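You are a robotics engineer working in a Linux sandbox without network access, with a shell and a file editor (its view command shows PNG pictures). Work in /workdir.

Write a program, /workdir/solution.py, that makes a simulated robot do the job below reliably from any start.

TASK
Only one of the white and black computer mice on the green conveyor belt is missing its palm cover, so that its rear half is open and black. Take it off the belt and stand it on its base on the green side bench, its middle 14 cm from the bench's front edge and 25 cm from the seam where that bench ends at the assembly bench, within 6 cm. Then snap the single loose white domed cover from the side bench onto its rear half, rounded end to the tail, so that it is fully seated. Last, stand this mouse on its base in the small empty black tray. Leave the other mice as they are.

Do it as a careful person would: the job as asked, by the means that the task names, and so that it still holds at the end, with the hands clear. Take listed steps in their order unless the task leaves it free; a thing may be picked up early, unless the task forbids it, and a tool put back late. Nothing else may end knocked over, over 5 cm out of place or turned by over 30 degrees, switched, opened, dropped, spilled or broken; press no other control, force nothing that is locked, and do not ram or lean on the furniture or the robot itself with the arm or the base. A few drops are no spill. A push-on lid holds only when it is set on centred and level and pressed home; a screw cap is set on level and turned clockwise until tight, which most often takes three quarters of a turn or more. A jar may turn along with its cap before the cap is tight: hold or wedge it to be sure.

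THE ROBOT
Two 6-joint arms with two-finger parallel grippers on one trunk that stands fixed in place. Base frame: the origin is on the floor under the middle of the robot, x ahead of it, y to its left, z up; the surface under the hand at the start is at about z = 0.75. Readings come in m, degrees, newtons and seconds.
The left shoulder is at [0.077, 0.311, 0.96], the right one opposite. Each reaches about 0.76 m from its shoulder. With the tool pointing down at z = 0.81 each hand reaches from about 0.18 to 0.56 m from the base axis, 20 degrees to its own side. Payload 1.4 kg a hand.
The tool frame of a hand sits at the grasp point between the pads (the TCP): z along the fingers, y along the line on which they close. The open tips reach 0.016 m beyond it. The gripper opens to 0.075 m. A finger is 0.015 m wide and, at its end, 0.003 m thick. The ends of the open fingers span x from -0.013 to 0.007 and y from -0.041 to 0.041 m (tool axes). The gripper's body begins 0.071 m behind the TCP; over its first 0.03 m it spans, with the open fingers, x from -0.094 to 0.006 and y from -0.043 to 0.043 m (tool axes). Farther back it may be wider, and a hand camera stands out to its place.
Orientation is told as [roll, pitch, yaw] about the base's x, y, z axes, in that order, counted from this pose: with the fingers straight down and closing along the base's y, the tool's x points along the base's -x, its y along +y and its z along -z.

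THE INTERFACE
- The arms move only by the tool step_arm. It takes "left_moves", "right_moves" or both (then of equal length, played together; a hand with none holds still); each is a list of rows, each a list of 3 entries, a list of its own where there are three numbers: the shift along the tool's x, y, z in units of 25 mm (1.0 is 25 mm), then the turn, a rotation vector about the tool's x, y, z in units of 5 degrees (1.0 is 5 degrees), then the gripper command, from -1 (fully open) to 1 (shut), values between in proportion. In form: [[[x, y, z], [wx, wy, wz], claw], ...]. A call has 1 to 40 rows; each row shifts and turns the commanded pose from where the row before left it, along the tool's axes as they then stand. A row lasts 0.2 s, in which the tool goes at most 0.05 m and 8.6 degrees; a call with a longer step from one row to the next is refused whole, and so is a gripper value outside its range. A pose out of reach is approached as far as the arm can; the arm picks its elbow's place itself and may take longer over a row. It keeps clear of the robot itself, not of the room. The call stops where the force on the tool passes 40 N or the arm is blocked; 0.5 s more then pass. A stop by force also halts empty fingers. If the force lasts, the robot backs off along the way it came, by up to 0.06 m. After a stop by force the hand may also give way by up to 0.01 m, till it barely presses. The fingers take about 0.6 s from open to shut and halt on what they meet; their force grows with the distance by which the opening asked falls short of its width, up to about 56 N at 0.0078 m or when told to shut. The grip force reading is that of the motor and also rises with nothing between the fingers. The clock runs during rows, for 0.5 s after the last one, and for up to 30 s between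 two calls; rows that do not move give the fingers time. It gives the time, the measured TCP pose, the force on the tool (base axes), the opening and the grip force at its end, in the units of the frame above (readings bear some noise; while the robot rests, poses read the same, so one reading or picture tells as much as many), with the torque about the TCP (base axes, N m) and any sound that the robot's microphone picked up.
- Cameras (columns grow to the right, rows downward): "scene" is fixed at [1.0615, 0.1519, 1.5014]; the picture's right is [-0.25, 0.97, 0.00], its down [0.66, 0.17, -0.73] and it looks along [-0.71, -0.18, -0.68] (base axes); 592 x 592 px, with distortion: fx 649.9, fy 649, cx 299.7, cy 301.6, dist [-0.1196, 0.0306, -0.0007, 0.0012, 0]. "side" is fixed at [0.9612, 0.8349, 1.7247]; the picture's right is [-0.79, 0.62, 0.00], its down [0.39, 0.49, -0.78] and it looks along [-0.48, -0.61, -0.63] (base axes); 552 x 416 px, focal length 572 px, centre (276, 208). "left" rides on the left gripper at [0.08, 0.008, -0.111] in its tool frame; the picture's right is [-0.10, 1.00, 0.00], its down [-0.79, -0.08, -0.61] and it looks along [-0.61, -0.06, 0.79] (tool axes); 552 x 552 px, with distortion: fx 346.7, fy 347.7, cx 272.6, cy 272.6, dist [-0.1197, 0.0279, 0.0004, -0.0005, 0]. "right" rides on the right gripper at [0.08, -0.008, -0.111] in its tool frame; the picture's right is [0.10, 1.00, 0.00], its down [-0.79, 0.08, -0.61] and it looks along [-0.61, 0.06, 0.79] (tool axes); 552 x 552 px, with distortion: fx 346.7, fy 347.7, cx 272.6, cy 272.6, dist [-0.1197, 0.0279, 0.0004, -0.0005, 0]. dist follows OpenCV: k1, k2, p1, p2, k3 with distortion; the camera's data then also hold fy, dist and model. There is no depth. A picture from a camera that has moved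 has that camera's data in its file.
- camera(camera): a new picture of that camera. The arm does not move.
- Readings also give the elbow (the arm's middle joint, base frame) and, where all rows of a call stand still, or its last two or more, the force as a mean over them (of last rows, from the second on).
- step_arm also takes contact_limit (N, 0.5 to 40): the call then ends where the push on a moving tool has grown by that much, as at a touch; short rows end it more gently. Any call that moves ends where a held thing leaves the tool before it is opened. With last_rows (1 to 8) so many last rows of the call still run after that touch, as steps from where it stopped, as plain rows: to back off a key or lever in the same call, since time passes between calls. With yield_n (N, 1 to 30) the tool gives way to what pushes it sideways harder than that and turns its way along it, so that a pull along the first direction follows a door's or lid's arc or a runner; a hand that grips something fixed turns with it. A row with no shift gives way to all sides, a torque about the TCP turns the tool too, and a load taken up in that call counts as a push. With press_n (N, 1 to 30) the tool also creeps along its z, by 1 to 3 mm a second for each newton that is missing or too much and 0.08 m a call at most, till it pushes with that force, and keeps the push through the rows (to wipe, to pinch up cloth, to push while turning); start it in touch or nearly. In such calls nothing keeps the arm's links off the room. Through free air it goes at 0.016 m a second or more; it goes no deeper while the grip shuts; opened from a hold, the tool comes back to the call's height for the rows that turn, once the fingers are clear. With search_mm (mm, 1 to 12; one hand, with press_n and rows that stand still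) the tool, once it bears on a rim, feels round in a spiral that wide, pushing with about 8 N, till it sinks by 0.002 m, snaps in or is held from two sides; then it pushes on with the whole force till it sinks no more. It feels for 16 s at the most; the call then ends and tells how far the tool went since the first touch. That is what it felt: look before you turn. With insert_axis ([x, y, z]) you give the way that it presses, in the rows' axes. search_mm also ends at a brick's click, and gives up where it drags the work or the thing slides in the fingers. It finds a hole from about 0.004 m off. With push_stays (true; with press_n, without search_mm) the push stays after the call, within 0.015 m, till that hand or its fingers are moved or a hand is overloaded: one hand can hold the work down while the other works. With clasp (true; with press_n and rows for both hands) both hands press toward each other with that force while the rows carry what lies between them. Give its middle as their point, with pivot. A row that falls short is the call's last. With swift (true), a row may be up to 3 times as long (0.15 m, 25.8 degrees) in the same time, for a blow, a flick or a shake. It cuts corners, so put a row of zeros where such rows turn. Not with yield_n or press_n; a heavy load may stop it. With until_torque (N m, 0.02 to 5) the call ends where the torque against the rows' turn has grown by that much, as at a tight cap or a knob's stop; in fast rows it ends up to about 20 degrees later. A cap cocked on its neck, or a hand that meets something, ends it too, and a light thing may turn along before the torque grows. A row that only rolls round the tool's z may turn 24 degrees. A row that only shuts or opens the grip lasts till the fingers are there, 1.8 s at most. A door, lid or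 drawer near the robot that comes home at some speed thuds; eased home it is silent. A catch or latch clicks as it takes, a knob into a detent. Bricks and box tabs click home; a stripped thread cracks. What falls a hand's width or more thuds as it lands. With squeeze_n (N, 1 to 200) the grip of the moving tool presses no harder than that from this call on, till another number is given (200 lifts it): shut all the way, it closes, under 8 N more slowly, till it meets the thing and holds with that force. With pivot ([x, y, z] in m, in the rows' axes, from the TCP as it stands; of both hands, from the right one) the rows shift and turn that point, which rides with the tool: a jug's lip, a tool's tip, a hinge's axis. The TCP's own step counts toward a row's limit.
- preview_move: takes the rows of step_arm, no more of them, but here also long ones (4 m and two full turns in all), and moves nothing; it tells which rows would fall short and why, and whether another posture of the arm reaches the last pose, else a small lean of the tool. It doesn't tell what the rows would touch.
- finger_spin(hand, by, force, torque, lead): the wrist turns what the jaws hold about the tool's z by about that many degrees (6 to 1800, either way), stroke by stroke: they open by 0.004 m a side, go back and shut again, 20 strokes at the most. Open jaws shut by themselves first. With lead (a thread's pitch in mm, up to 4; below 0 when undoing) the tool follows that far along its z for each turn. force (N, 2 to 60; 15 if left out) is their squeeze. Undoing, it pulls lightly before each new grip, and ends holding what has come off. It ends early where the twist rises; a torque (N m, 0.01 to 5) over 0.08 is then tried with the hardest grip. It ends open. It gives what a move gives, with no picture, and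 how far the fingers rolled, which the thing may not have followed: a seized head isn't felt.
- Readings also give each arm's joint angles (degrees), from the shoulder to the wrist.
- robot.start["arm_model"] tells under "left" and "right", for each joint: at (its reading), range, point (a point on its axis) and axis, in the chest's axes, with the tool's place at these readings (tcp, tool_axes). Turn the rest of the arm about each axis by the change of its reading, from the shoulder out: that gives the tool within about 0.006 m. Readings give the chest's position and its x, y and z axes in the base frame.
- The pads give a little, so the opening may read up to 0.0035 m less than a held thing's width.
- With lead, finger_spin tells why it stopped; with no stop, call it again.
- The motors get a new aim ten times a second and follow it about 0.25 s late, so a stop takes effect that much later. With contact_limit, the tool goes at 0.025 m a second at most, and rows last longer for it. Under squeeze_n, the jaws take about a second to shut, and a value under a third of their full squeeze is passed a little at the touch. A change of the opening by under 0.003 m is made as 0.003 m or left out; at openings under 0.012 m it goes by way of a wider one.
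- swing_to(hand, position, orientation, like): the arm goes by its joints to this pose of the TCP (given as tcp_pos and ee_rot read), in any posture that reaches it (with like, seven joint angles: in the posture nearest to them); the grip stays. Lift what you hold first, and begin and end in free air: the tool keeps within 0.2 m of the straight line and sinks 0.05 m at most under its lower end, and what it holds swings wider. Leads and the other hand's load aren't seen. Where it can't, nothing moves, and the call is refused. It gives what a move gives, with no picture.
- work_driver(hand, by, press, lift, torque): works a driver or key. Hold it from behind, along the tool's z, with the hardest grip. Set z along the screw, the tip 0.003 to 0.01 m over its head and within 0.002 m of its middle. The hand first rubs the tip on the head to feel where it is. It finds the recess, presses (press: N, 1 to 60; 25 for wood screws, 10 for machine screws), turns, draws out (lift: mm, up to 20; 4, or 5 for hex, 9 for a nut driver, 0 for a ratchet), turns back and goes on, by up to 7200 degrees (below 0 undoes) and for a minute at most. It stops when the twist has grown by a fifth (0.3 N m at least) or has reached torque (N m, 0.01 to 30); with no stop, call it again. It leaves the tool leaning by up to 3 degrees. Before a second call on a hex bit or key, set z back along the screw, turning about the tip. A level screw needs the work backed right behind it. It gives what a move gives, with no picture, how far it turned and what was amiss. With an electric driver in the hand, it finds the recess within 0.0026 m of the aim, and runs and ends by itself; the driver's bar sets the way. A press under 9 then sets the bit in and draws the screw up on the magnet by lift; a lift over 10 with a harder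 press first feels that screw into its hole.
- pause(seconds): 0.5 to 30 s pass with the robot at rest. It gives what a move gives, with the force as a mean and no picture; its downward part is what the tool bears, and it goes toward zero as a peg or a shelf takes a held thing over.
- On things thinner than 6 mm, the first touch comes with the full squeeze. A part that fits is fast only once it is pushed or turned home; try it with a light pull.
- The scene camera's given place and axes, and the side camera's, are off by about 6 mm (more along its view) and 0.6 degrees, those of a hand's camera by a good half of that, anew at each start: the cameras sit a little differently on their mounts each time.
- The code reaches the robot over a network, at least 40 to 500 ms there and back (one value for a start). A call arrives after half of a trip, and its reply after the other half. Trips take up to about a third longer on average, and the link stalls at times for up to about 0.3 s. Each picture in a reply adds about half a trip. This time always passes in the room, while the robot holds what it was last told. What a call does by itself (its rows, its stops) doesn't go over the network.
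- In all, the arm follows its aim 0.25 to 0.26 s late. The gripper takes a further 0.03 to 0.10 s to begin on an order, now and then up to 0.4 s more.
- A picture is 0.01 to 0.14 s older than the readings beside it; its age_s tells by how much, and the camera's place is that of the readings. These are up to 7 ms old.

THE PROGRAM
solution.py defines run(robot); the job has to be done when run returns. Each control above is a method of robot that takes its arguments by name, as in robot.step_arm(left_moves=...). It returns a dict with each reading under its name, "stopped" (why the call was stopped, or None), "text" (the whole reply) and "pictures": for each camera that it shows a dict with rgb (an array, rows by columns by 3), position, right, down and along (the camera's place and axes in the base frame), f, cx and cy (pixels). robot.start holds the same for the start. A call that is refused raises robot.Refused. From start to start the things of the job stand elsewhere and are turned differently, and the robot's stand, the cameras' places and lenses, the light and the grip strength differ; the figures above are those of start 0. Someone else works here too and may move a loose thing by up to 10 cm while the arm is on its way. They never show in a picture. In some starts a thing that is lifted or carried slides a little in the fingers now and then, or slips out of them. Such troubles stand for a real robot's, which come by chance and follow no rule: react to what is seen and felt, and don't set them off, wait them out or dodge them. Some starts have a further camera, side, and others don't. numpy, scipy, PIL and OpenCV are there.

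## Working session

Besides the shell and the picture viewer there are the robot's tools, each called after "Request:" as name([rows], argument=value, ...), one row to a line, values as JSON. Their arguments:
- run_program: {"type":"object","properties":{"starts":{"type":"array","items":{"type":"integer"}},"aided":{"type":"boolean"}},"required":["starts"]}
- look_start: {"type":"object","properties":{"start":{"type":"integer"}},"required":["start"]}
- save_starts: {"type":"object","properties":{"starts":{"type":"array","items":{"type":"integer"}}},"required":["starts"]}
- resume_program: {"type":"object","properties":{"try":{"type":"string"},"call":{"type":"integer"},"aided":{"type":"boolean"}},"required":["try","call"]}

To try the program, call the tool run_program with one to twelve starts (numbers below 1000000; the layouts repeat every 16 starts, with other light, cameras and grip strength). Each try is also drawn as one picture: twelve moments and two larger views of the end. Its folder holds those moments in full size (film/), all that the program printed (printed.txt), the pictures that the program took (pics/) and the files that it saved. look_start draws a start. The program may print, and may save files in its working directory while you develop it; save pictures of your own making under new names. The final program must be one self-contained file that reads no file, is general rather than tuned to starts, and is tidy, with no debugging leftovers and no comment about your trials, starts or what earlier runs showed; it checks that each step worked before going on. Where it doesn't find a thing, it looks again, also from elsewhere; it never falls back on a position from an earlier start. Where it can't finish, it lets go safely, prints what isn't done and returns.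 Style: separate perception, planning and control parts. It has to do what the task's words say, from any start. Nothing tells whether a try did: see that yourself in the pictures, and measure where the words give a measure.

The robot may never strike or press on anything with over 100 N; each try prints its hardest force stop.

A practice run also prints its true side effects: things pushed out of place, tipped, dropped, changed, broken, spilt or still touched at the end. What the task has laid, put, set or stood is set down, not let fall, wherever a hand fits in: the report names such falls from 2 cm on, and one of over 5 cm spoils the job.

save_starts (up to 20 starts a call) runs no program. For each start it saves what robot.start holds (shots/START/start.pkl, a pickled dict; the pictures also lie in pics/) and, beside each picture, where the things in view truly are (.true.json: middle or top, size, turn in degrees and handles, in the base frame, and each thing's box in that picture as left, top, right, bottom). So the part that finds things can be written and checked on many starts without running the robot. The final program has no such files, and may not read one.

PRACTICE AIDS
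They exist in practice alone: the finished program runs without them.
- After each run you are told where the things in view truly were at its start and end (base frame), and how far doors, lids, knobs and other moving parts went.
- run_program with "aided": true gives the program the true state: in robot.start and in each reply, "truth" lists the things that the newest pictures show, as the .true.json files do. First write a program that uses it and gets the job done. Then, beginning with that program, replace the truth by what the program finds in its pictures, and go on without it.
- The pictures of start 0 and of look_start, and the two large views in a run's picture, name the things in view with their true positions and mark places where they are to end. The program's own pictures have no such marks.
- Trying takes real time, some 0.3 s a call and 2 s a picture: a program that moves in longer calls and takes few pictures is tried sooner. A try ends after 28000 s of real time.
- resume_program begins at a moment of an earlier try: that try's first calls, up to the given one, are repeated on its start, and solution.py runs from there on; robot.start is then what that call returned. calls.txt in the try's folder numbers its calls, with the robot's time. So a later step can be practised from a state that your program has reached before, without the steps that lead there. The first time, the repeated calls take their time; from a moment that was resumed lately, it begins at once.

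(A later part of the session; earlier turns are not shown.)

```bash
cd /workdir; ls runs/049_start218; cat runs/049_start218/out.txt | cut -c1-200 | head -150
```

```text
calls.txt
film
film.png
log.pkl
out.txt
pics
printed.txt
solution.py
# 0 t=0 survey
    ? 3 mouse 0.52 ['(649 400 753 h0 l0)', '(636 85 751 h-14 l0)'] 4.9s
    ? 3 tray 0.52 ['(419 -156 748 h102 l0)'] 1.9s
    ? 3 open mouse 0.52 ['(695 187 752 h-3 l0)'] 3.8s
    ? 3 cover 0.52 ['(389 29 749 h-3 l0)', '(666 67 750 h-12 l0)'] 2.6s
# 3 t=10 stand_on_bench
  plan 3 open mouse (695 187 752 h-3 l0) left y-36 h89 t36 -> (390 185 750 h30 l0) z22  room 36
    ? 6 open mouse 0.045 ['(695 190 750 h-3 l1)'] 0.2s
    ? 6 mouse 0.22 ['(637 90 748 h-15 l1)'] 3.3s
    ? 6 mouse 0.045 ['(637 90 748 h-15 l1)'] 0.3s
  plan 6 open mouse (695 190 750 h-3 l1) left y-36 h89 t36 -> (390 185 750 h15 l0) z22  room 35
      . 10 open mouse ['0.91/229', '0.91/229'] [ 1.4  0.2  1.1 -0.8 -0.2  0.1]
      . 13 open mouse ['0.90/244', '0.89/244'] [ 1.2  0.2 -0.7  0.  -0.  -0.2]
      . 15 open mouse ['0.83/239', '0.84/239'] [ 0.5 -0.3  0.1  0.   0.1 -0.1]
   ! 16 step_arm ['heard: click, click']
      . 17 open mouse ['0.85/205', '0.85/207'] [ 0.1  1.9 -0.4  0.8  0.1 -0.3]
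      . 22 open mouse ['0.27/202', '0.43/223', '0.13/203'] None
    ? 22 open mouse 0.04 [] 0.1s
   TROUBLE 22 the open mouse is not where it was ['stand_on_bench', 'fetch', 'pick', 'check_hold', 'sight']
Looking again, because the open mouse is not where it was
# 22 t=58 recover
   ! 28 step_arm ['heard: click, click']
lowered 29 expected 22 went 6 F [1.9, 2.0, 2.1, 2.1, 4.4] dz [ 1.6  3.9 -0.1  0.3  0.3  0.5]
# 32 t=71 survey
    ? 35 mouse 0.52 ['(649 400 753 h0 l0)', '(636 85 751 h-14 l0)'] 3.8s
    ? 35 tray 0.52 ['(419 -156 748 h102 l0)'] 1.5s
    ? 35 open mouse 0.52 ['(692 188 752 h-3 l0)'] 3.2s
    ? 35 cover 0.52 ['(389 29 749 h-3 l0)', '(666 67 750 h-12 l0)'] 2.0s
# 35 t=77 stand_on_bench
  plan 35 open mouse (692 188 752 h-3 l0) left y-35 h89 t40 -> (390 185 750 h30 l0) z22  room 46
    ? 38 open mouse 0.045 ['(692 190 750 h-2 l1)'] 0.1s
    ? 38 mouse 0.22 ['(637 87 748 h-15 l1)', '(658 402 750 h4 l6)'] 2.7s
    ? 38 mouse 0.045 ['(637 87 748 h-15 l1)'] 0.3s
  plan 38 open mouse (692 190 750 h-2 l1) left y-35 h89 t40 -> (390 185 750 h30 l0) z22  room 44
      . 43 open mouse ['0.91/244', '0.90/244'] [ 0.6 -0.1  0.4 -0.9 -0.3 -0.1]
      . 48 open mouse ['0.89/240', '0.89/240'] [-1.3  1.1 -0.1  0.4  0.   0.1]
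      . 52 open mouse ['0.85/226', '0.85/226'] [ 0.3 -0.6  0.  -0.2 -0.1 -0.2]
      . 54 open mouse ['0.87/191', '0.87/191'] [-0.5 -0.3  0.2 -0.1  0.  -0.1]
      . 60 open mouse ['0.87/191', '0.86/191', '0.86/191'] [ 0.2  0.1 -0.  -0.1  0.   0.2]
      . 63 open mouse ['0.84/196', '0.84/196', '0.84/191'] [-0.2  0.  -0.1 -0.  -0.  -0.1]
lowered 77 expected 23 went 27 F [1.1, 2.2, 2.4, 2.8, 4.5] dz [3.6 4.8 2.3 1.5 2.5 2.6 0.9 2.  2.1 1.3 0.5 1.1 1.5]
      . 81 open mouse ['0.91/229', '0.92/229'] [-0.9  2.1 -1.8  3.9  1.4 -0.1]
# 81 t=146 bring_cover
  plan 81 cover (389 29 749 h-3 l0) left y24 h89 t0 -> (428 203 761 h30 l9) z50  room 50
    ? 85 cover 0.045 ['(389 32 748 h0 l1)'] 0.1s
    ? 85 open mouse 0.045 ['(395 184 753 h29 l1)'] 0.2s
    ? 85 tray 0.045 ['(415 -150 748 h102 l1)'] 0.1s
  plan 85 cover (389 32 748 h0 l1) left y24 h89 t0 -> (428 202 765 h29 l8) z50  room 49
# 85 t=152 rehearse
    ? 88 open mouse 0.045 ['(392 184 749 h29 l1)'] 0.1s
    ? 88 cover 0.045 ['(386 33 745 h0 l2)'] 0.1s
      . 91 open mouse ['0.96/263', '0.96/263'] [ 0.6  0.3  0.2 -0.   0.2  0. ]
  plan 91 cover (386 33 745 h0 l2) left y24 h89 t0 -> (426 203 761 h29 l9) z50  room 48
      . 95 cover ['0.98/117', '0.98/117'] [ 1.7  2.9  4.8  0.5 -0.6  0. ]
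      . 98 cover ['0.96/132', '0.96/132'] [ 1.4 -0.8 -0.5  0.3 -0.3 -0.2]
      . 101 cover ['0.94/140', '0.94/140'] [ 0.7  0.2 -0.1  0.2 -0.1 -0. ]
      . 103 cover ['0.95/110', '0.94/111'] [-0.8  1.9 -0.1  1.  -0.2 -1.2]
      . 105 cover ['0.93/110', '0.92/111', '0.92/110'] [-0.   0.1  0.1  0.   0.  -0.1]
# 106 t=179 lay_cover
      . 107 cover ['0.95/110', '0.93/111', '0.93/109'] [-0.  -0.2 -0.1  0.1  0.  -0.2]
      . 107 open mouse ['0.94/216', '0.94/216'] [ 0.1  1.  -0.6  0.1  0.   0.2]
      . 109 cover ['0.87/109', '0.87/109', '0.87/109'] [ 0.1  0.2  0.2 -0.  -0.  -0. ]
      . 109 open mouse ['0.94/229', '0.94/229'] [-0.4 -1.4  0.3 -0.7  0.2 -0.1]
      . 112 cover ['0.84/109', '0.86/109', '0.85/110'] [ 0.  -0.1 -0.1  0.1 -0.   0. ]
      . 112 open mouse ['0.95/235', '0.96/235'] [ 0.5  0.1  0.   0.4  0.1 -0. ]
      . 114 cover ['0.93/109', '0.93/109', '0.92/109'] [-0.1  0.  -0.  -0.   0.  -0.1]
      . 114 open mouse ['0.96/232', '0.96/232'] [ 1.  -0.6 -0.2  0.1  0.1 -0.1]
      . 116 cover ['0.92/110', '0.91/110', '0.90/109'] [-0.2 -0.  -0.1 -0.   0.  -0. ]
      . 116 open mouse ['0.95/256', '0.95/256'] [ 0.4 -0.2  0.1  0.1 -0.2 -0. ]
      . 118 cover ['0.93/110', '0.92/110', '0.93/110'] [ 0.  -0.  -0.1 -0.  -0.   0.1]
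      . 118 open mouse ['0.97/224', '0.97/224'] [-0.5  0.5 -0.1 -0.1  0.   0.1]
# 123 t=196 seat_cover
      . 125 cover ['0.99/114', '0.99/114'] [-0.4 -0.9  0.7 -0.1 -0.  -0.1]
      . 125 open mouse ['0.94/180', '0.94/180'] [-0.5 -0.3  0.8  0.   0.1  0. ]
error 125 [ 0.1 -0.2  0.8 -0.  -0.3 -0. ] True
# 125 t=197 press
      . 129 mouse ['0.96/268', '0.96/268'] [-0.7  1.3  0.2  0.1 -0.1  0.3]
      . 131 mouse ['0.96/277', '0.96/278'] [-0.1  0.  -0.2  0.1 -0.  -0.1]
   ! 132 step_arm ['heard: snap']
      . 138 cover ['0.96/113', '0.96/113'] [ 1.4 -1.3 -1.2 -0.5 -0.1 -0.2]
      . 138 open mouse ['0.95/185', '0.95/184'] [ 0.9 -1.5 -0.  -0.1  0.2 -0.1]
error 138 [ 0.4  0.1 -0.9 -0.3 -0.2 -0.1] True
# 138 t=217 stand_in_tray
  plan 138 mouse (392 183 750 h29 l1) left y28 h89 t30 -> (415 -150 752 h-62 l1) z36  room 38
    ? 141 mouse 0.045 ['(391 184 749 h29 l1)'] 0.2s
  plan 141 mouse (391 184 749 h29 l1) left y28 h89 t30 -> (415 -150 752 h-62 l1) z36  room 37
# 141 t=220 rehearse
    ? 144 tray 0.045 ['(423 -155 749 h102 l1)'] 0.1s
      . 148 tray ['0.90/275', '0.89/286'] [-0.7 -4.9  2.2  1.  -0.5  0.9]
  plan 148 mouse (391 184 749 h29 l1) left y28 h89 t30 -> (423 -160 755 h-54 l0) z36  room 37
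      . 152 mouse ['0.94/288', '0.95/287'] [ 1.8  2.6 -1.   0.2  0.2  0.4]
      . 154 mouse ['0.92/425', '0.92/425'] [-0.3  1.  -0.2 -0.   0.   0.3]
      . 156 mouse ['0.92/487', '0.92/487'] [ 0.7 -0.5 -0.1  0.   0.  -0.1]
      . 158 mouse ['0.92/486', '0.92/486'] [-0.8 -0.6 -0.2 -0.1  0.1  0.8]
      . 160 mouse ['0.89/487', '0.89/487', '0.89/486'] [0.  0.  0.3 0.1 0.  0.1]
      . 162 mouse ['0.85/489', '0.86/489', '0.85/486'] [ 0.2 -0.3  0.   0.1 -0.  -0.1]
      . 162 tray ['0.97/207', '0.98/214'] [ 0.1  1.1  1.7  0.5 -0.1 -0.3]
   TROUBLE 162 the tray is out of reach ['stand_in_tray']
Looking again, because the tray is out of reach
# 162 t=253 recover
lowered 177 expected 36 went 36 F [2.0, 1.4, 2.9, 3.9, 4.8] dz [4.8 5.9 2.7 3.4 4.  3.7 1.3 3.4 1.5 1.6 2.7 1.  0.1 0.2]
# 180 t=277 survey
    ? 183 mouse 0.52 ['(649 400 753 h0 l0)', '(392 184 750 h30 l0)', '(636 85 751 h-14 l0)'] 4.0s
    ? 183 tray 0.52 ['(419 -156 748 h102 l0)'] 1.5s
    ? 183 mouse 0.52 ['(649 400 753 h0 l0)', '(392 184 750 h30 l0)', '(636 85 751 h-14 l0)'] 3.7s
# 183 t=285 stand_in_tray
  plan 183 mouse (392 184 750 h30 l0) left y28 h89 t30 -> (419 -156 752 h-62 l0) z36  room 36
    ? 186 mouse 0.045 ['(389 187 749 h30 l1)'] 0.2s
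  plan 186 mouse (389 187 749 h30 l1) left y28 h89 t30 -> (419 -156 752 h-62 l0) z36  room 37
# 186 t=302 rehearse
    ? 189 tray 0.045 ['(423 -155 748 h102 l0)'] 0.1s
      . 192 tray ['0.91/271', '0.93/281'] [ 0.2 -3.8  2.5  1.  -0.5  0.8]
  plan 192 mouse (389 187 749 h30 l1) left y20 h89 t0 -> (352 -5 750 h30 l0) z22 RELAY room 46
      . 197 mouse ['0.95/329', '0.95/329'] [ 1.8 -0.9  0.1 -0.1  0.1 -0.2]
      . 199 mouse ['0.94/393', '0.94/394'] [ 1.4 -0.7 -0.2 -0.1  0.1 -0.1]
      . 202 mouse ['0.96/420', '0.96/420'] [ 0.2  0.1  0.1  0.   0.1 -0. ]
      . 204 mouse ['0.95/382', '0.95/382'] [ 0.2  0.4  0.2 -0.   0.1  0.4]
      . 206 mouse ['0.93/382', '0.93/382', '0.93/384'] [ 0.   0.2  0.  -0.  -0.  -0.1]
      . 208 mouse ['0.92/383', '0.92/383', '0.92/383'] [ 0.1 -0.1 -0.1  0.   0.   0. ]
lowered 217 expected 22 went 19 F [0.9, 0.4, 1.5, 1.2, 3.4] dz [8.3 2.  2.9 0.4 2.6 1.7 1.3 0.1 0.1]
      . 221 mouse ['0.95/333', '0.95/332'] [-1.4  0.2  0.2  0.1 -1.3 -0.1]
# 221 t=349 stand_in_tray
  plan 221 mouse (348 -1 751 h30 l1) right y20 h89 t0 -> (424 -158 755 h95 l0) z36  room 31
    ? 226 mouse 0.045 ['(349 -7 751 h33 l2)'] 0.2s
    ? 226 tray 0.045 ['(425 -138 749 h105 l1)'] 0.1s
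  plan 226 mouse (349 -7 751 h33 l2) right y20 h89 t0 -> (425 -138 753 h97 l1) z36  room 29
# 226 t=366 rehearse
    ? 229 tray 0.045 ['(420 -160 751 h104 l1)'] 0.1s
    ? 229 mouse 0.045 ['(345 -11 746 h33 l2)'] 0.2s
      . 232 tray ['0.92/222', '0.92/223'] [ 3.   2.   0.8 -0.4 -0.4  0. ]
  plan 232 mouse (345 -11 746 h33 l2) right y20 h89 t0 -> (423 -158 755 h97 l1) z36  room 30
      . 236 mouse ['0.31/325', '0.96/334'] [-0.5  6.7  7.   0.1  0.4 -0.4]
      . 238 mouse ['0.95/336', '0.95/336'] [ 1.3  0.   0.4 -0.   0.1 -0.2]
      . 240 mouse ['0.94/401', '0.94/401'] [-0.4  1.3 -0.7  0.1  0.   0.1]
      . 243 mouse ['0.92/425', '0.92/425'] [-0.9  0.9  0.3  0.   0.1  0. ]
      . 245 mouse ['0.94/390', '0.94/390'] [ 0.9 -0.1  0.   0.   0.1 -0.2]
      . 248 mouse ['0.92/390', '0.92/390', '0.93/390'] [-0.  -0.3 -0.1  0.   0.   0. ]
      . 250 mouse ['0.96/389', '0.96/389', '0.96/390'] [ 0.1 -0.  -0.2  0.  -0.  -0.1]
      . 250 tray ['0.97/187', '1.00/187'] [ 1.3  0.2  1.  -0.1  0.6 -0. ]
      . 252 mouse ['0.95/390', '0.95/390', '0.95/390'] [ 0.2 -0.1  0.2 -0.   0.   0. ]
      . 252 tray ['1.00/191', '0.99/187'] [ 0.3 -1.6  1.7 -0.2  0.2  0.2]
      . 253 mouse ['0.95/390', '0.95/390', '0.95/390'] [ 0.  -0.   0.1 -0.   0.  -0. ]
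lowered 267 expected 32 went 32 F [-0.2, 0.2, 0.8, 1.9, 3.1] dz [ 3.6  3.2  4.5  4.3  3.5  2.9  1.1  3.1  1.2  3.3  1.   0.5 -0.   0.2]
      . 271 mouse ['0.97/337', '0.97/337'] [-0.4 -1.9 -0.1 -0.9 -0.9 -0.2]
      . 275 mouse ['0.92/229', '0.92/229'] [-3.8 -3.6 -2.  -0.   0.2 -0.2]
      . 275 tray ['0.91/222', '0.94/223'] [-5.   1.2 -2.6 -2.2 -0.1  0.1]
in tray [ 1.1 -2.2  2.2  1.8 -0.4 -8.3] True
Done.
end 276 t=435
```

```bash
cd /workdir; cat runs/049_start218/printed.txt | tail -n 30 | cut -c1-250; sed -n 10,32p runs/049_start218/calls.txt | cut -c1-220; ls runs/049_start218/pics | head -40; wc -l dev/src/*
```

```text
Looking again, because the open mouse is not where it was
Looking again, because the tray is out of reach
Done.
end 276 t=435

10 44.7 s camera
11 46.7 s step_arm
12 47.9 s step_arm
13 48.0 s camera
14 49.6 s step_arm
15 49.6 s camera
16 52.1 s step_arm
17 52.1 s camera
18 54.0 s step_arm
19 55.3 s step_arm
20 57.3 s step_arm
21 58.5 s step_arm
22 58.6 s camera
23 60.1 s step_arm
24 61.1 s step_arm
25 62.1 s step_arm
26 63.1 s step_arm
27 64.0 s step_arm
28 65.0 s step_arm
29 66.0 s step_arm
30 66.8 s step_arm
31 69.4 s step_arm
32 71.3 s step_arm
000_left.json
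000_left.png
000_right.json
000_right.png
000_scene.json
000_scene.png
000_side.json
000_side.png
004_scene.json
004_scene.png
008_left.json
008_left.png
013_left.json
013_left.png
017_left.json
017_left.png
019_left.json
019_left.png
021_left.json
021_left.png
027_left.json
027_left.png
044_scene.json
044_scene.png
048_left.json
048_left.png
054_left.json
054_left.png
060_left.json
060_left.png
065_left.json
065_left.png
067_left.json
067_left.png
074_left.json
074_left.png
078_left.json
078_left.png
098_left.json
098_left.png
  108 dev/src/10_geom.py
  120 dev/src/20_shapes.py
  171 dev/src/30_view.py
  156 dev/src/31_fit.py
   70 dev/src/32_locate.py
   53 dev/src/33_bench.py
   79 dev/src/40_kin.py
  237 dev/src/41_plan.py
  171 dev/src/60_arm.py
  458 dev/src/70_job.py
 1623 total
```

```bash
cd /workdir/dev; cat src/70_job.py
```

```text
# ======================================================================================
# The job
# ======================================================================================

GOAL_ON_BENCH = pose((0.14, 0.25, 0))       # from the front edge, and from the seam
BENCH_DEPTH = 0.30                          # from the front edge to the belt
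SQUEEZE = {"open mouse": 45, "mouse": 45, "cover": 12}    # N
TAIL_FIRST = pose((0, 0, 3 * MM), turn("x", -3.5))        # the fingers then don't drag the main buttons down
PRESSES = ((39, 28), (41, 31), (37, 31))    # where along the mouse (mm), and how hard (N)
WORK_AREA = flat_pose(0.45, 0.0, TABLE_HEIGHT, 0), 0.52   # its middle and its radius
LOOKOUTS = (("right", 0.36, -0.12), ("left", 0.6, 0.2), ("left", 0.36, 0.1), ("right", 0.34, -0.35),
            ("right", 0.6, -0.02), ("left", 0.62, 0.38))
MOST_STEPS, MOST_TROUBLES = 24, 10


def centred(error, slack=1):
    """Whether a cover at this pose relative to its seat lies in its guides."""
    return max(*abs(error[:3, 3]) / MM / [1.4, 1.4, 2.8], np.linalg.norm(rotvec(error)) / 2.2) < slack


def stands_in(tray, mouse):
    """Whether a mouse stands upright on the tray's floor."""
    local = inv(tray) @ mouse
    inside = (abs(apply(local, footprint("mouse"))[:, :2]) < np.array(BLOCKS["tray"][:2]) * MM - 2 * MM).all()
    return bool(inside and lean_of(local) < 6 and local[2, 3] < TRAY_FLOOR + 8 * MM)


class Job:
    """What is known of the room, and the steps of the work."""

    def __init__(self, robot):
        self.arms = {side: Arm(robot, side) for side in SIDES}
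        self.fixed_cameras = [Camera(robot, name) for name in ("scene", "side") if name in robot.start["pictures"]]
        self.working = None
        self.bench, self.views = None, []
        self.mouse, self.cover, self.tray = Thing("open mouse"), Thing("cover"), Thing("tray")
        self.other_mice = []
        self.on_bench = self.in_tray = False
        self.presses = 0

    @property
    def covered(self):
        """Whether the cover lies on the mouse, snapped or not."""
        return self.mouse.kind == "mouse"

    @property
    def snapped(self):
        return self.covered and any(arm.heard_snap for arm in self.arms.values())

    def forget_snap(self):
        for arm in self.arms.values():
            arm.heard_snap = False

    # ---------------------------------------------------------------- looking

    def use(self, side):
        """Takes all other arms out of the way, and returns this one."""
        for arm in self.arms.values():
            if arm.side != side:
                arm.park()
        self.working = side
        return self.arms.get(side)

    def overview(self, source):
        """A picture from a fixed camera or from a lookout; and the area that it serves for."""
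        if source in LOOKOUTS:
            side, x, y = source
            middle = flat_pose(x, y, TABLE_HEIGHT, 0)
            return self.use(side).look_at(middle, 0, 0.42), (middle, 0.26)
        self.use(None)
        return source.view(), WORK_AREA

    def overviews(self):
        """The pictures of this survey, each taken when it is first needed."""
        for k, source in enumerate([*self.fixed_cameras, *LOOKOUTS]):
            if k == len(self.views):
                self.views.append(self.overview(source))
            yield self.views[k]

    def loose_things(self):
        return [self.mouse, self.tray] + [self.cover] * (not self.covered)

    def obstacles(self, thing):
        return [other for other in self.loose_things() + self.other_mice if other is not thing]

    def find(self, view, kind, *where):
        """The pose of the job's own thing of this kind, leaving aside what belongs to the other mice; or None."""
        for T in find_all(view, kind, *where):
            across, along, _ = apply(inv(self.bench), T[:3, 3])
            if (kind != "open mouse" and across > BENCH_DEPTH) or (kind == "cover" and along < -0.12):
                continue
            if across > 0 and clearance(T[None, :3, 3], 0, self.other_mice) > 5 * MM:
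                return T
        return None

    def locate(self, *kinds):
        """Searches the overviews for a thing of one of these kinds; returns its kind and its pose."""
        for view, area in self.overviews():
            for kind in kinds:
                T = self.find(view, kind, *area)
                if T is not None:
                    return kind, T
        raise Trouble("the %s is not in sight" % kinds[0])

    def locate_bench(self):
        views = [camera.first_view for camera in self.fixed_cameras + [arm.camera for arm in self.arms.values()]]
        for view, _ in self.overviews():
            views.append(view)
            bench = find_bench(views)
            if bench is not None:
                return bench
        raise Trouble("the bench's seam is not in sight")

    def note_other_mice(self, poses):
        """Of finished mice at these poses, keeps those in mind that stand on the belt."""
        for T in poses:
            if apply(inv(self.bench), T[:3, 3])[0] > BENCH_DEPTH:
                self.other_mice = [mouse for mouse in self.other_mice if gap_between(mouse.T, T)[0] > 0.05]
                self.other_mice.append(Thing("mouse", T))

    def survey(self):
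        """Finds the bench and the loose things, and sees what still holds of the work so far."""
        self.views, self.other_mice = [], []
        self.bench = self.locate_bench() if self.bench is None else self.bench
        view, area = next(self.overviews())
        self.note_other_mice(find_all(view, "mouse", *area))
        _, self.tray.T = self.locate("tray")
        if self.snapped:
            with suppress(Trouble):     # on the tray's rim it only shows from close by, where it was last held
                self.mouse.kind, self.mouse.T = self.locate("mouse", "open mouse")
        elif self.on_bench:
            _, self.mouse.T = self.locate("open mouse", "mouse", "mouse front")
            self.examine(hand_over_nose(self.mouse.T))
        else:
            _, self.mouse.T = self.locate("open mouse")
        if not self.covered:
            _, self.cover.T = self.locate("cover")
            self.on_bench = self.on_bench and self.mouse_at_goal()
            self.forget_snap()

    def spot(self, arm, thing, heading):
        """Finds a thing from a little way off, and from elsewhere if that won't do; returns the picture."""
        for aside, distance in ((0, 0.27), (45, 0.33), (-45, 0.33)):
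            view = arm.look_at(thing.T, heading + aside, distance)
            for scope in ((0.045, 15, UPRIGHT), (0.14, 180, UPRIGHT), (0.14, 180, LEANING)):
                T = self.find(view, thing.kind, level(thing.T), *scope)
                if T is not None:
                    thing.T = T
                    return view
        raise Trouble("the %s is not where it was" % thing.kind)

    def inspect(self, arm, thing, heading):
        """Sees with this arm where a thing and its neighbours are."""
        view = self.spot(arm, thing, heading)
        if thing is self.mouse and not self.on_bench:
            around = find_all(view, "mouse", level(thing.T), 0.22)
            self.note_other_mice(T for T in around if gap_between(T, thing.T)[0] > 0.05)
        for other in self.obstacles(thing):
            if gap_between(other.T, thing.T)[0] < 0.2:
                where = other.kind, level(other.T), 0.045, 15
                other.T = (find_all(view, *where) or find_all(arm.look_at(other.T, heading), *where) or [other.T])[0]

    def examine(self, side):
        """Looks over the mouse's nose to see whether the cover lies on or against its rear, and how."""
        front = Thing("mouse front", self.mouse.T)
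        view = self.spot(self.use(side), front, yaw_of(front.T) + 90)
        whole = find_all(view, "mouse", front.T, 0.02, 0)
        cover = find_cover_by(view, front.T)
        cover = front.T @ SEAT if cover is None and whole else cover
        self.mouse.kind, self.mouse.T = "open mouse", front.T
        if cover is not None and clearance(apply(cover, footprint("cover")), 0, [self.mouse]) < -5 * MM:
            self.mouse.kind, self.cover.T = "mouse", cover

    def rehearse(self, arm, base, tool):
        """Sees a thing with the empty hand held much as it will be with its load, which will then hide some of it."""
        expected = base.T
        self.inspect(arm, base, heading_of(base.T @ tool))
        if not close(expected, base.T, 0.045, 15):
            raise Trouble("the %s has moved" % base.kind)
        arm.travel(pose(HOVER * UP) @ base.T @ tool)
        self.sight(arm.look(), base)

    def sight(self, view, thing, held=False):
        """Updates the pose of a thing that should be close to where it was."""
        T = track(view, thing.kind, thing.T, held)
        if T is None:
            T = (find_all(view, thing.kind, thing.T, 0.04, 15) + [None])[0]
        if T is None:
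            raise Trouble("the %s is not where it was" % thing.kind)
        thing.T = T

    def check_hold(self, arm):
        """Sees how the load lies in the fingers now; returns the picture, with the load masked."""
        view, thing = arm.look(), arm.load
        thing.T = arm.T @ arm.held
        if not arm.holds():
            raise Trouble("the %s is not in the fingers" % thing.kind)
        self.sight(view, thing, held=True)
        arm.held = inv(arm.T) @ thing.T
        mask_out(view, thing.kind, thing.T)
        return view

    def cover_error(self, arm, grasp):
        """Sees the cover and the mouse under it from above; returns the cover's pose relative to its seat."""
        arm.travel(pose(HOVER * UP) @ self.cover.T @ grasp)
        view, body = arm.look(), Thing("open mouse", self.mouse.T)
        self.sight(view, self.cover)
        mask_out(view, "cover", self.cover.T)
        self.sight(view, body)
        self.mouse.T = body.T
        if not shows_cover(view, self.cover.T, self.mouse.T):
            raise Trouble("the cover is not on the mouse")
        return inv(self.mouse.T @ SEAT) @ self.cover.T

    def mouse_at_goal(self):
        miss = np.linalg.norm((self.mouse.T - self.bench @ GOAL_ON_BENCH)[:2, 3])
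        return bool(miss < 0.04 and lean_of(self.mouse.T) < 15)

    # ---------------------------------------------------------------- handling

    def descend(self, arm, thing, tool, heights):
        """Brings the tool down to a pose on a thing, and looks at each height before it goes on."""
        def aim(height):
            return thing.T @ pose((0, 0, height)) @ tool

        arm.travel(aim(heights[0]))
        for height in heights:
            for _ in range(3):
                if joint_room(arm.side, aim(heights[-1])) < -2:
                    raise Trouble("the %s is out of reach" % thing.kind)
                arm.move(aim(height), 0.05, 1.2 * MM + 0.05 * height)
                self.sight(arm.look(), thing)
                miss = gap_between(arm.T, aim(height))[0]
                if miss < 2.5 * MM + 0.07 * height:
                    break
            if miss > 6 * MM + 0.15 * height:
                raise Trouble("the hand does not get to the %s" % thing.kind)

    def pick(self, arm, thing, grasp, lift):
        """Grips a thing and lifts it; returns the pose in which it rested."""
        self.descend(arm, thing, grasp, (HOVER, 15 * MM, 0))
        arm.shut(SQUEEZE[thing.kind])
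        if not arm.holds():
            raise Trouble("the fingers missed the %s" % thing.kind)
        self.sight(arm.look(), thing)
        rest = thing.T
        arm.load, arm.held = thing, inv(arm.T) @ rest
        arm.way_back = shifted(arm.T, lift * UP), lift
        arm.move(arm.way_back[0], 0.05)
        self.check_hold(arm)
        return rest

    def fetch(self, thing, base, choices):
        """Takes a thing and carries it over the best end; choices() gives ends in the base's frame, and their costs.

        Returns the arm that holds it; or None, if it had to set the thing down on the way.
        """
        def plan(sides):
            return plan_carry(thing, base.T, *choices(), self.bench, self.obstacles(thing), sides)

        rough = plan(SIDES)
        heading = heading_of(thing.T @ rough.grasp) if rough else 0
        first = rough.side if rough else nearer_side(thing.T)
        for side in sorted(SIDES, key=lambda side: side != first):
            arm = self.use(side)
            self.inspect(arm, thing, heading)
            carry = plan([side])
            if carry and not carry.relay and base in self.loose_things():
                self.rehearse(arm, base, inv(base.T) @ carry.end @ carry.grasp)
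                carry = plan([side])
            if carry:
                break
        else:
            raise NoWay("no hand can take the %s" % thing.kind)
        thing.tried.append(carry)
        rest = self.pick(arm, thing, carry.grasp, carry.height)
        rest = level(rest) if propped(rest) else rest
        table = TABLE_HEIGHT if carry.relay else base.T[2, 3]
        arm.move(carried_over(rest, carry.end, table + carry.height) @ inv(arm.held), 0.1)
        if carry.relay:
            self.set_down(arm, carry.height)
            return None
        return arm

    def let_go(self, arm):
        """Opens the fingers and lifts them clear; returns the picture from there."""
        arm.load.T = arm.T @ arm.held
        arm.open()
        arm.move(shifted(arm.T, HOVER * UP), 0.06)
        return arm.look()

    def set_down(self, arm, height):
        """Lowers the load from about this height until it stands, lets go, and sees where it is."""
        thing, meant = arm.load, arm.T @ arm.held
        if thing is self.mouse and held_by_nose(arm.held):
            meant = meant @ TAIL_FIRST
        self.check_hold(arm)
        if not close(thing.T, meant, 4 * MM, 2):
            arm.move(meant @ inv(arm.held), 0.05)
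        arm.lower(height)
        self.sight(self.let_go(arm), thing)

    def recover(self):
        """Takes a load back to where it came from, and leaves both hands empty, open and clear of the things."""
        for arm in self.arms.values():
            if arm.load is not None and arm.holds():
                lifted, lift = arm.way_back
                with suppress(Trouble):
                    arm.rise(lifted[2, 3])
                    arm.move(lifted, 0.1)
                with suppress(Trouble):
                    arm.lower(lift)
            if arm.load is not None:
                arm.load.T = arm.T @ arm.held
            with suppress(Trouble):
                if arm.claw > 0:
                    arm.open()
                arm.rise(FREE_HEIGHT)

    # ---------------------------------------------------------------- the steps

    def stand_on_bench(self):
        goal = Thing("goal", self.bench @ GOAL_ON_BENCH)
        arm = self.fetch(self.mouse, goal, lambda: bench_ends(goal.T, self.cover.T, self.tray.T))
        if arm:
            self.set_down(arm, (arm.T @ arm.held)[2, 3] - TABLE_HEIGHT)
            self.on_bench = self.mouse_at_goal()

    def bring_cover(self):
        try:
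            arm = self.fetch(self.cover, self.mouse, lambda: (np.array([SEAT]), np.zeros(1)))
        except NoWay:
            self.on_bench = False       # the mouse is to be stood anew, where it leaves room for the cover
            raise
        if arm:
            self.lay_cover(arm)

    def lay_cover(self, arm):
        """Guides the held cover down to its seat, watching both, and lets go of it."""
        def over_seat(height):
            return self.mouse.T @ pose((0, 0.5 * MM, height)) @ SEAT @ inv(arm.held)

        def watch():
            self.sight(self.check_hold(arm), self.mouse)
            if self.mouse.T[2, 3] > stood[2, 3] + 0.02:
                raise Trouble("the mouse hangs on the cover")

        stood = self.mouse.T
        watch()
        for height in np.array([38, 24, 12, 6, 3]) * MM:
            for _ in range(3 if height > 5 * MM else 5):
                if joint_room(arm.side, over_seat(height)) < -1:
                    raise Trouble("the cover's seat is out of reach")
                arm.move(over_seat(height), 0.04, 0.8 * MM + 0.04 * height)
                watch()
                miss = np.linalg.norm((inv(self.mouse.T) @ self.cover.T - SEAT)[:2, 3] - [0, 0.5 * MM])
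                if miss < 0.7 * MM + 0.12 * height:
                    break
        arm.push(over_seat(0), arm.held[:3, 3], -2.5 * self.mouse.T[:3, 2])
        self.mouse.kind = "mouse"
        self.let_go(arm)

    def hand_for_cover(self):
        """The arm and the grasp for the cover that lies on the mouse, once that arm has seen it."""
        hand = hand_for_seat(self.mouse.T, self.cover.T, self.working)
        if hand is None:
            raise Trouble("no hand can reach the cover on the mouse")
        if hand[0] != self.working:
            self.examine(hand[0])
        if not self.covered:
            raise Trouble("the cover is not on the mouse")
        return self.arms[hand[0]], hand[1]

    def seat_cover(self):
        """Presses the cover home if it lies centred on the mouse, and else lays it anew."""
        arm, grasp = self.hand_for_cover()
        if self.presses < len(PRESSES) and centred(self.cover_error(arm, grasp)):
            self.presses += 1
            self.press(arm, heading_of(SEAT @ grasp), *PRESSES[self.presses - 1])
            if not centred(self.cover_error(arm, grasp), 2):
                self.forget_snap()
        else:
            self.presses = 0
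            self.examine(arm.side)
            arm, grasp = self.hand_for_cover()
            self.pick(arm, self.cover, grasp, CARRY_HEIGHTS[2])
            self.mouse.kind = "open mouse"
            self.lay_cover(arm)

    def press(self, arm, heading, y, force):
        """Pushes on the cover's dome with the shut fingertips."""
        tool = tips_at(y, np.interp(y, [33, 47], [40.2, 33.9]), heading)
        arm.shut(30)
        self.descend(arm, self.mouse, tool, (15 * MM, 4 * MM))
        arm.push(self.mouse.T @ tool, (0, 0, 16 * MM), -force * self.mouse.T[:3, 2])
        arm.ease_off(12 * MM)
        arm.move(shifted(arm.T, 10 * MM * UP), 0.05)
        arm.open()
        self.cover.T = self.mouse.T @ SEAT

    def stand_in_tray(self):
        if gap_between(self.mouse.T, self.tray.T)[0] < 0.05:
            arm = self.use(nearer_side(self.tray.T))
            self.inspect(arm, self.mouse, 0)
            self.check_tray(arm)
        arm = None if self.in_tray else self.fetch(self.mouse, self.tray, tray_ends)
        if not arm:
            return
        ends, costs = tray_ends()
        height = CARRY_HEIGHTS[1] - TRAY_FLOOR
        self.sight(self.check_hold(arm), self.tray)
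        k = best_end(arm.side, arm.T, arm.held, self.tray.T @ ends, costs)
        if k is None:
            raise Trouble("the tray is out of reach")
        above = pose(height * UP) @ ends[k]
        for _ in range(4):
            arm.move(self.tray.T @ above @ inv(arm.held), 0.06, 2 * MM)
            self.sight(self.check_hold(arm), self.tray)
            if close(self.mouse.T, self.tray.T @ above, 5 * MM, 3):
                break
        self.set_down(arm, height)
        self.check_tray(arm)

    def check_tray(self, arm):
        view = arm.look_at(self.tray.T, heading_of(arm.T))
        self.sight(view, self.mouse)
        mask_out(view, "mouse", self.mouse.T)
        self.sight(view, self.tray)
        self.in_tray = stands_in(self.tray.T, self.mouse.T)

    def steps_left(self):
        steps = ((self.on_bench, self.stand_on_bench, "standing the mouse on the side bench"),
                 (self.covered, self.bring_cover, "laying the cover on the mouse"),
                 (self.snapped, self.seat_cover, "snapping the cover home"),
                 (self.in_tray, self.stand_in_tray, "standing the mouse in the tray"))
        return [(step, words) for done, step, words in steps if not done]


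def run(robot):
    job, surveyed, troubles = Job(robot), False, 0
    for _ in range(MOST_STEPS):
        if not job.steps_left() or troubles == MOST_TROUBLES:
            break
        try:
            if not surveyed:
                job.survey()
                surveyed = True
            job.steps_left()[0][0]()
        except (Trouble, ValueError) as trouble:
            print("Looking again, because", trouble)
            surveyed, troubles = False, troubles + 1
            job.recover()
    with suppress(Trouble):
        job.use(None)
    left = [words for _, words in job.steps_left()]
    print("Not done: " + "; ".join(left) if left else "Done.")
```

```bash
cd /workdir/dev; export OMP_NUM_THREADS=1 OPENBLAS_NUM_THREADS=1; cat show.py | head -40; python show.py 049_start218:15,17,22,54,60,81 marks=False,size=450 2>&1 | tail -3
```

```text
from lib import *
# usage: show.py run:n,n run:n ... [opts]
args=[a for a in sys.argv[1:] if ':' in a and '=' not in a]; opt=eval('dict(%s)'%''.join(a for a in sys.argv[1:] if '=' in a)); cols=opt.pop('cols',3); size=opt.pop('size',480); ims=[]; lab=[]
for a in args:
    run,ns=a.split(':'); L,V=load(run)
    for n in ns.split(','):
        n=max(k for k in V if k<=int(n)); ims.append(overlay(L,V,n,**opt)); lab.append('%s:%d'%(run.split('start')[-1],n))
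mont(ims,'m1.png',cols,size,lab)
```

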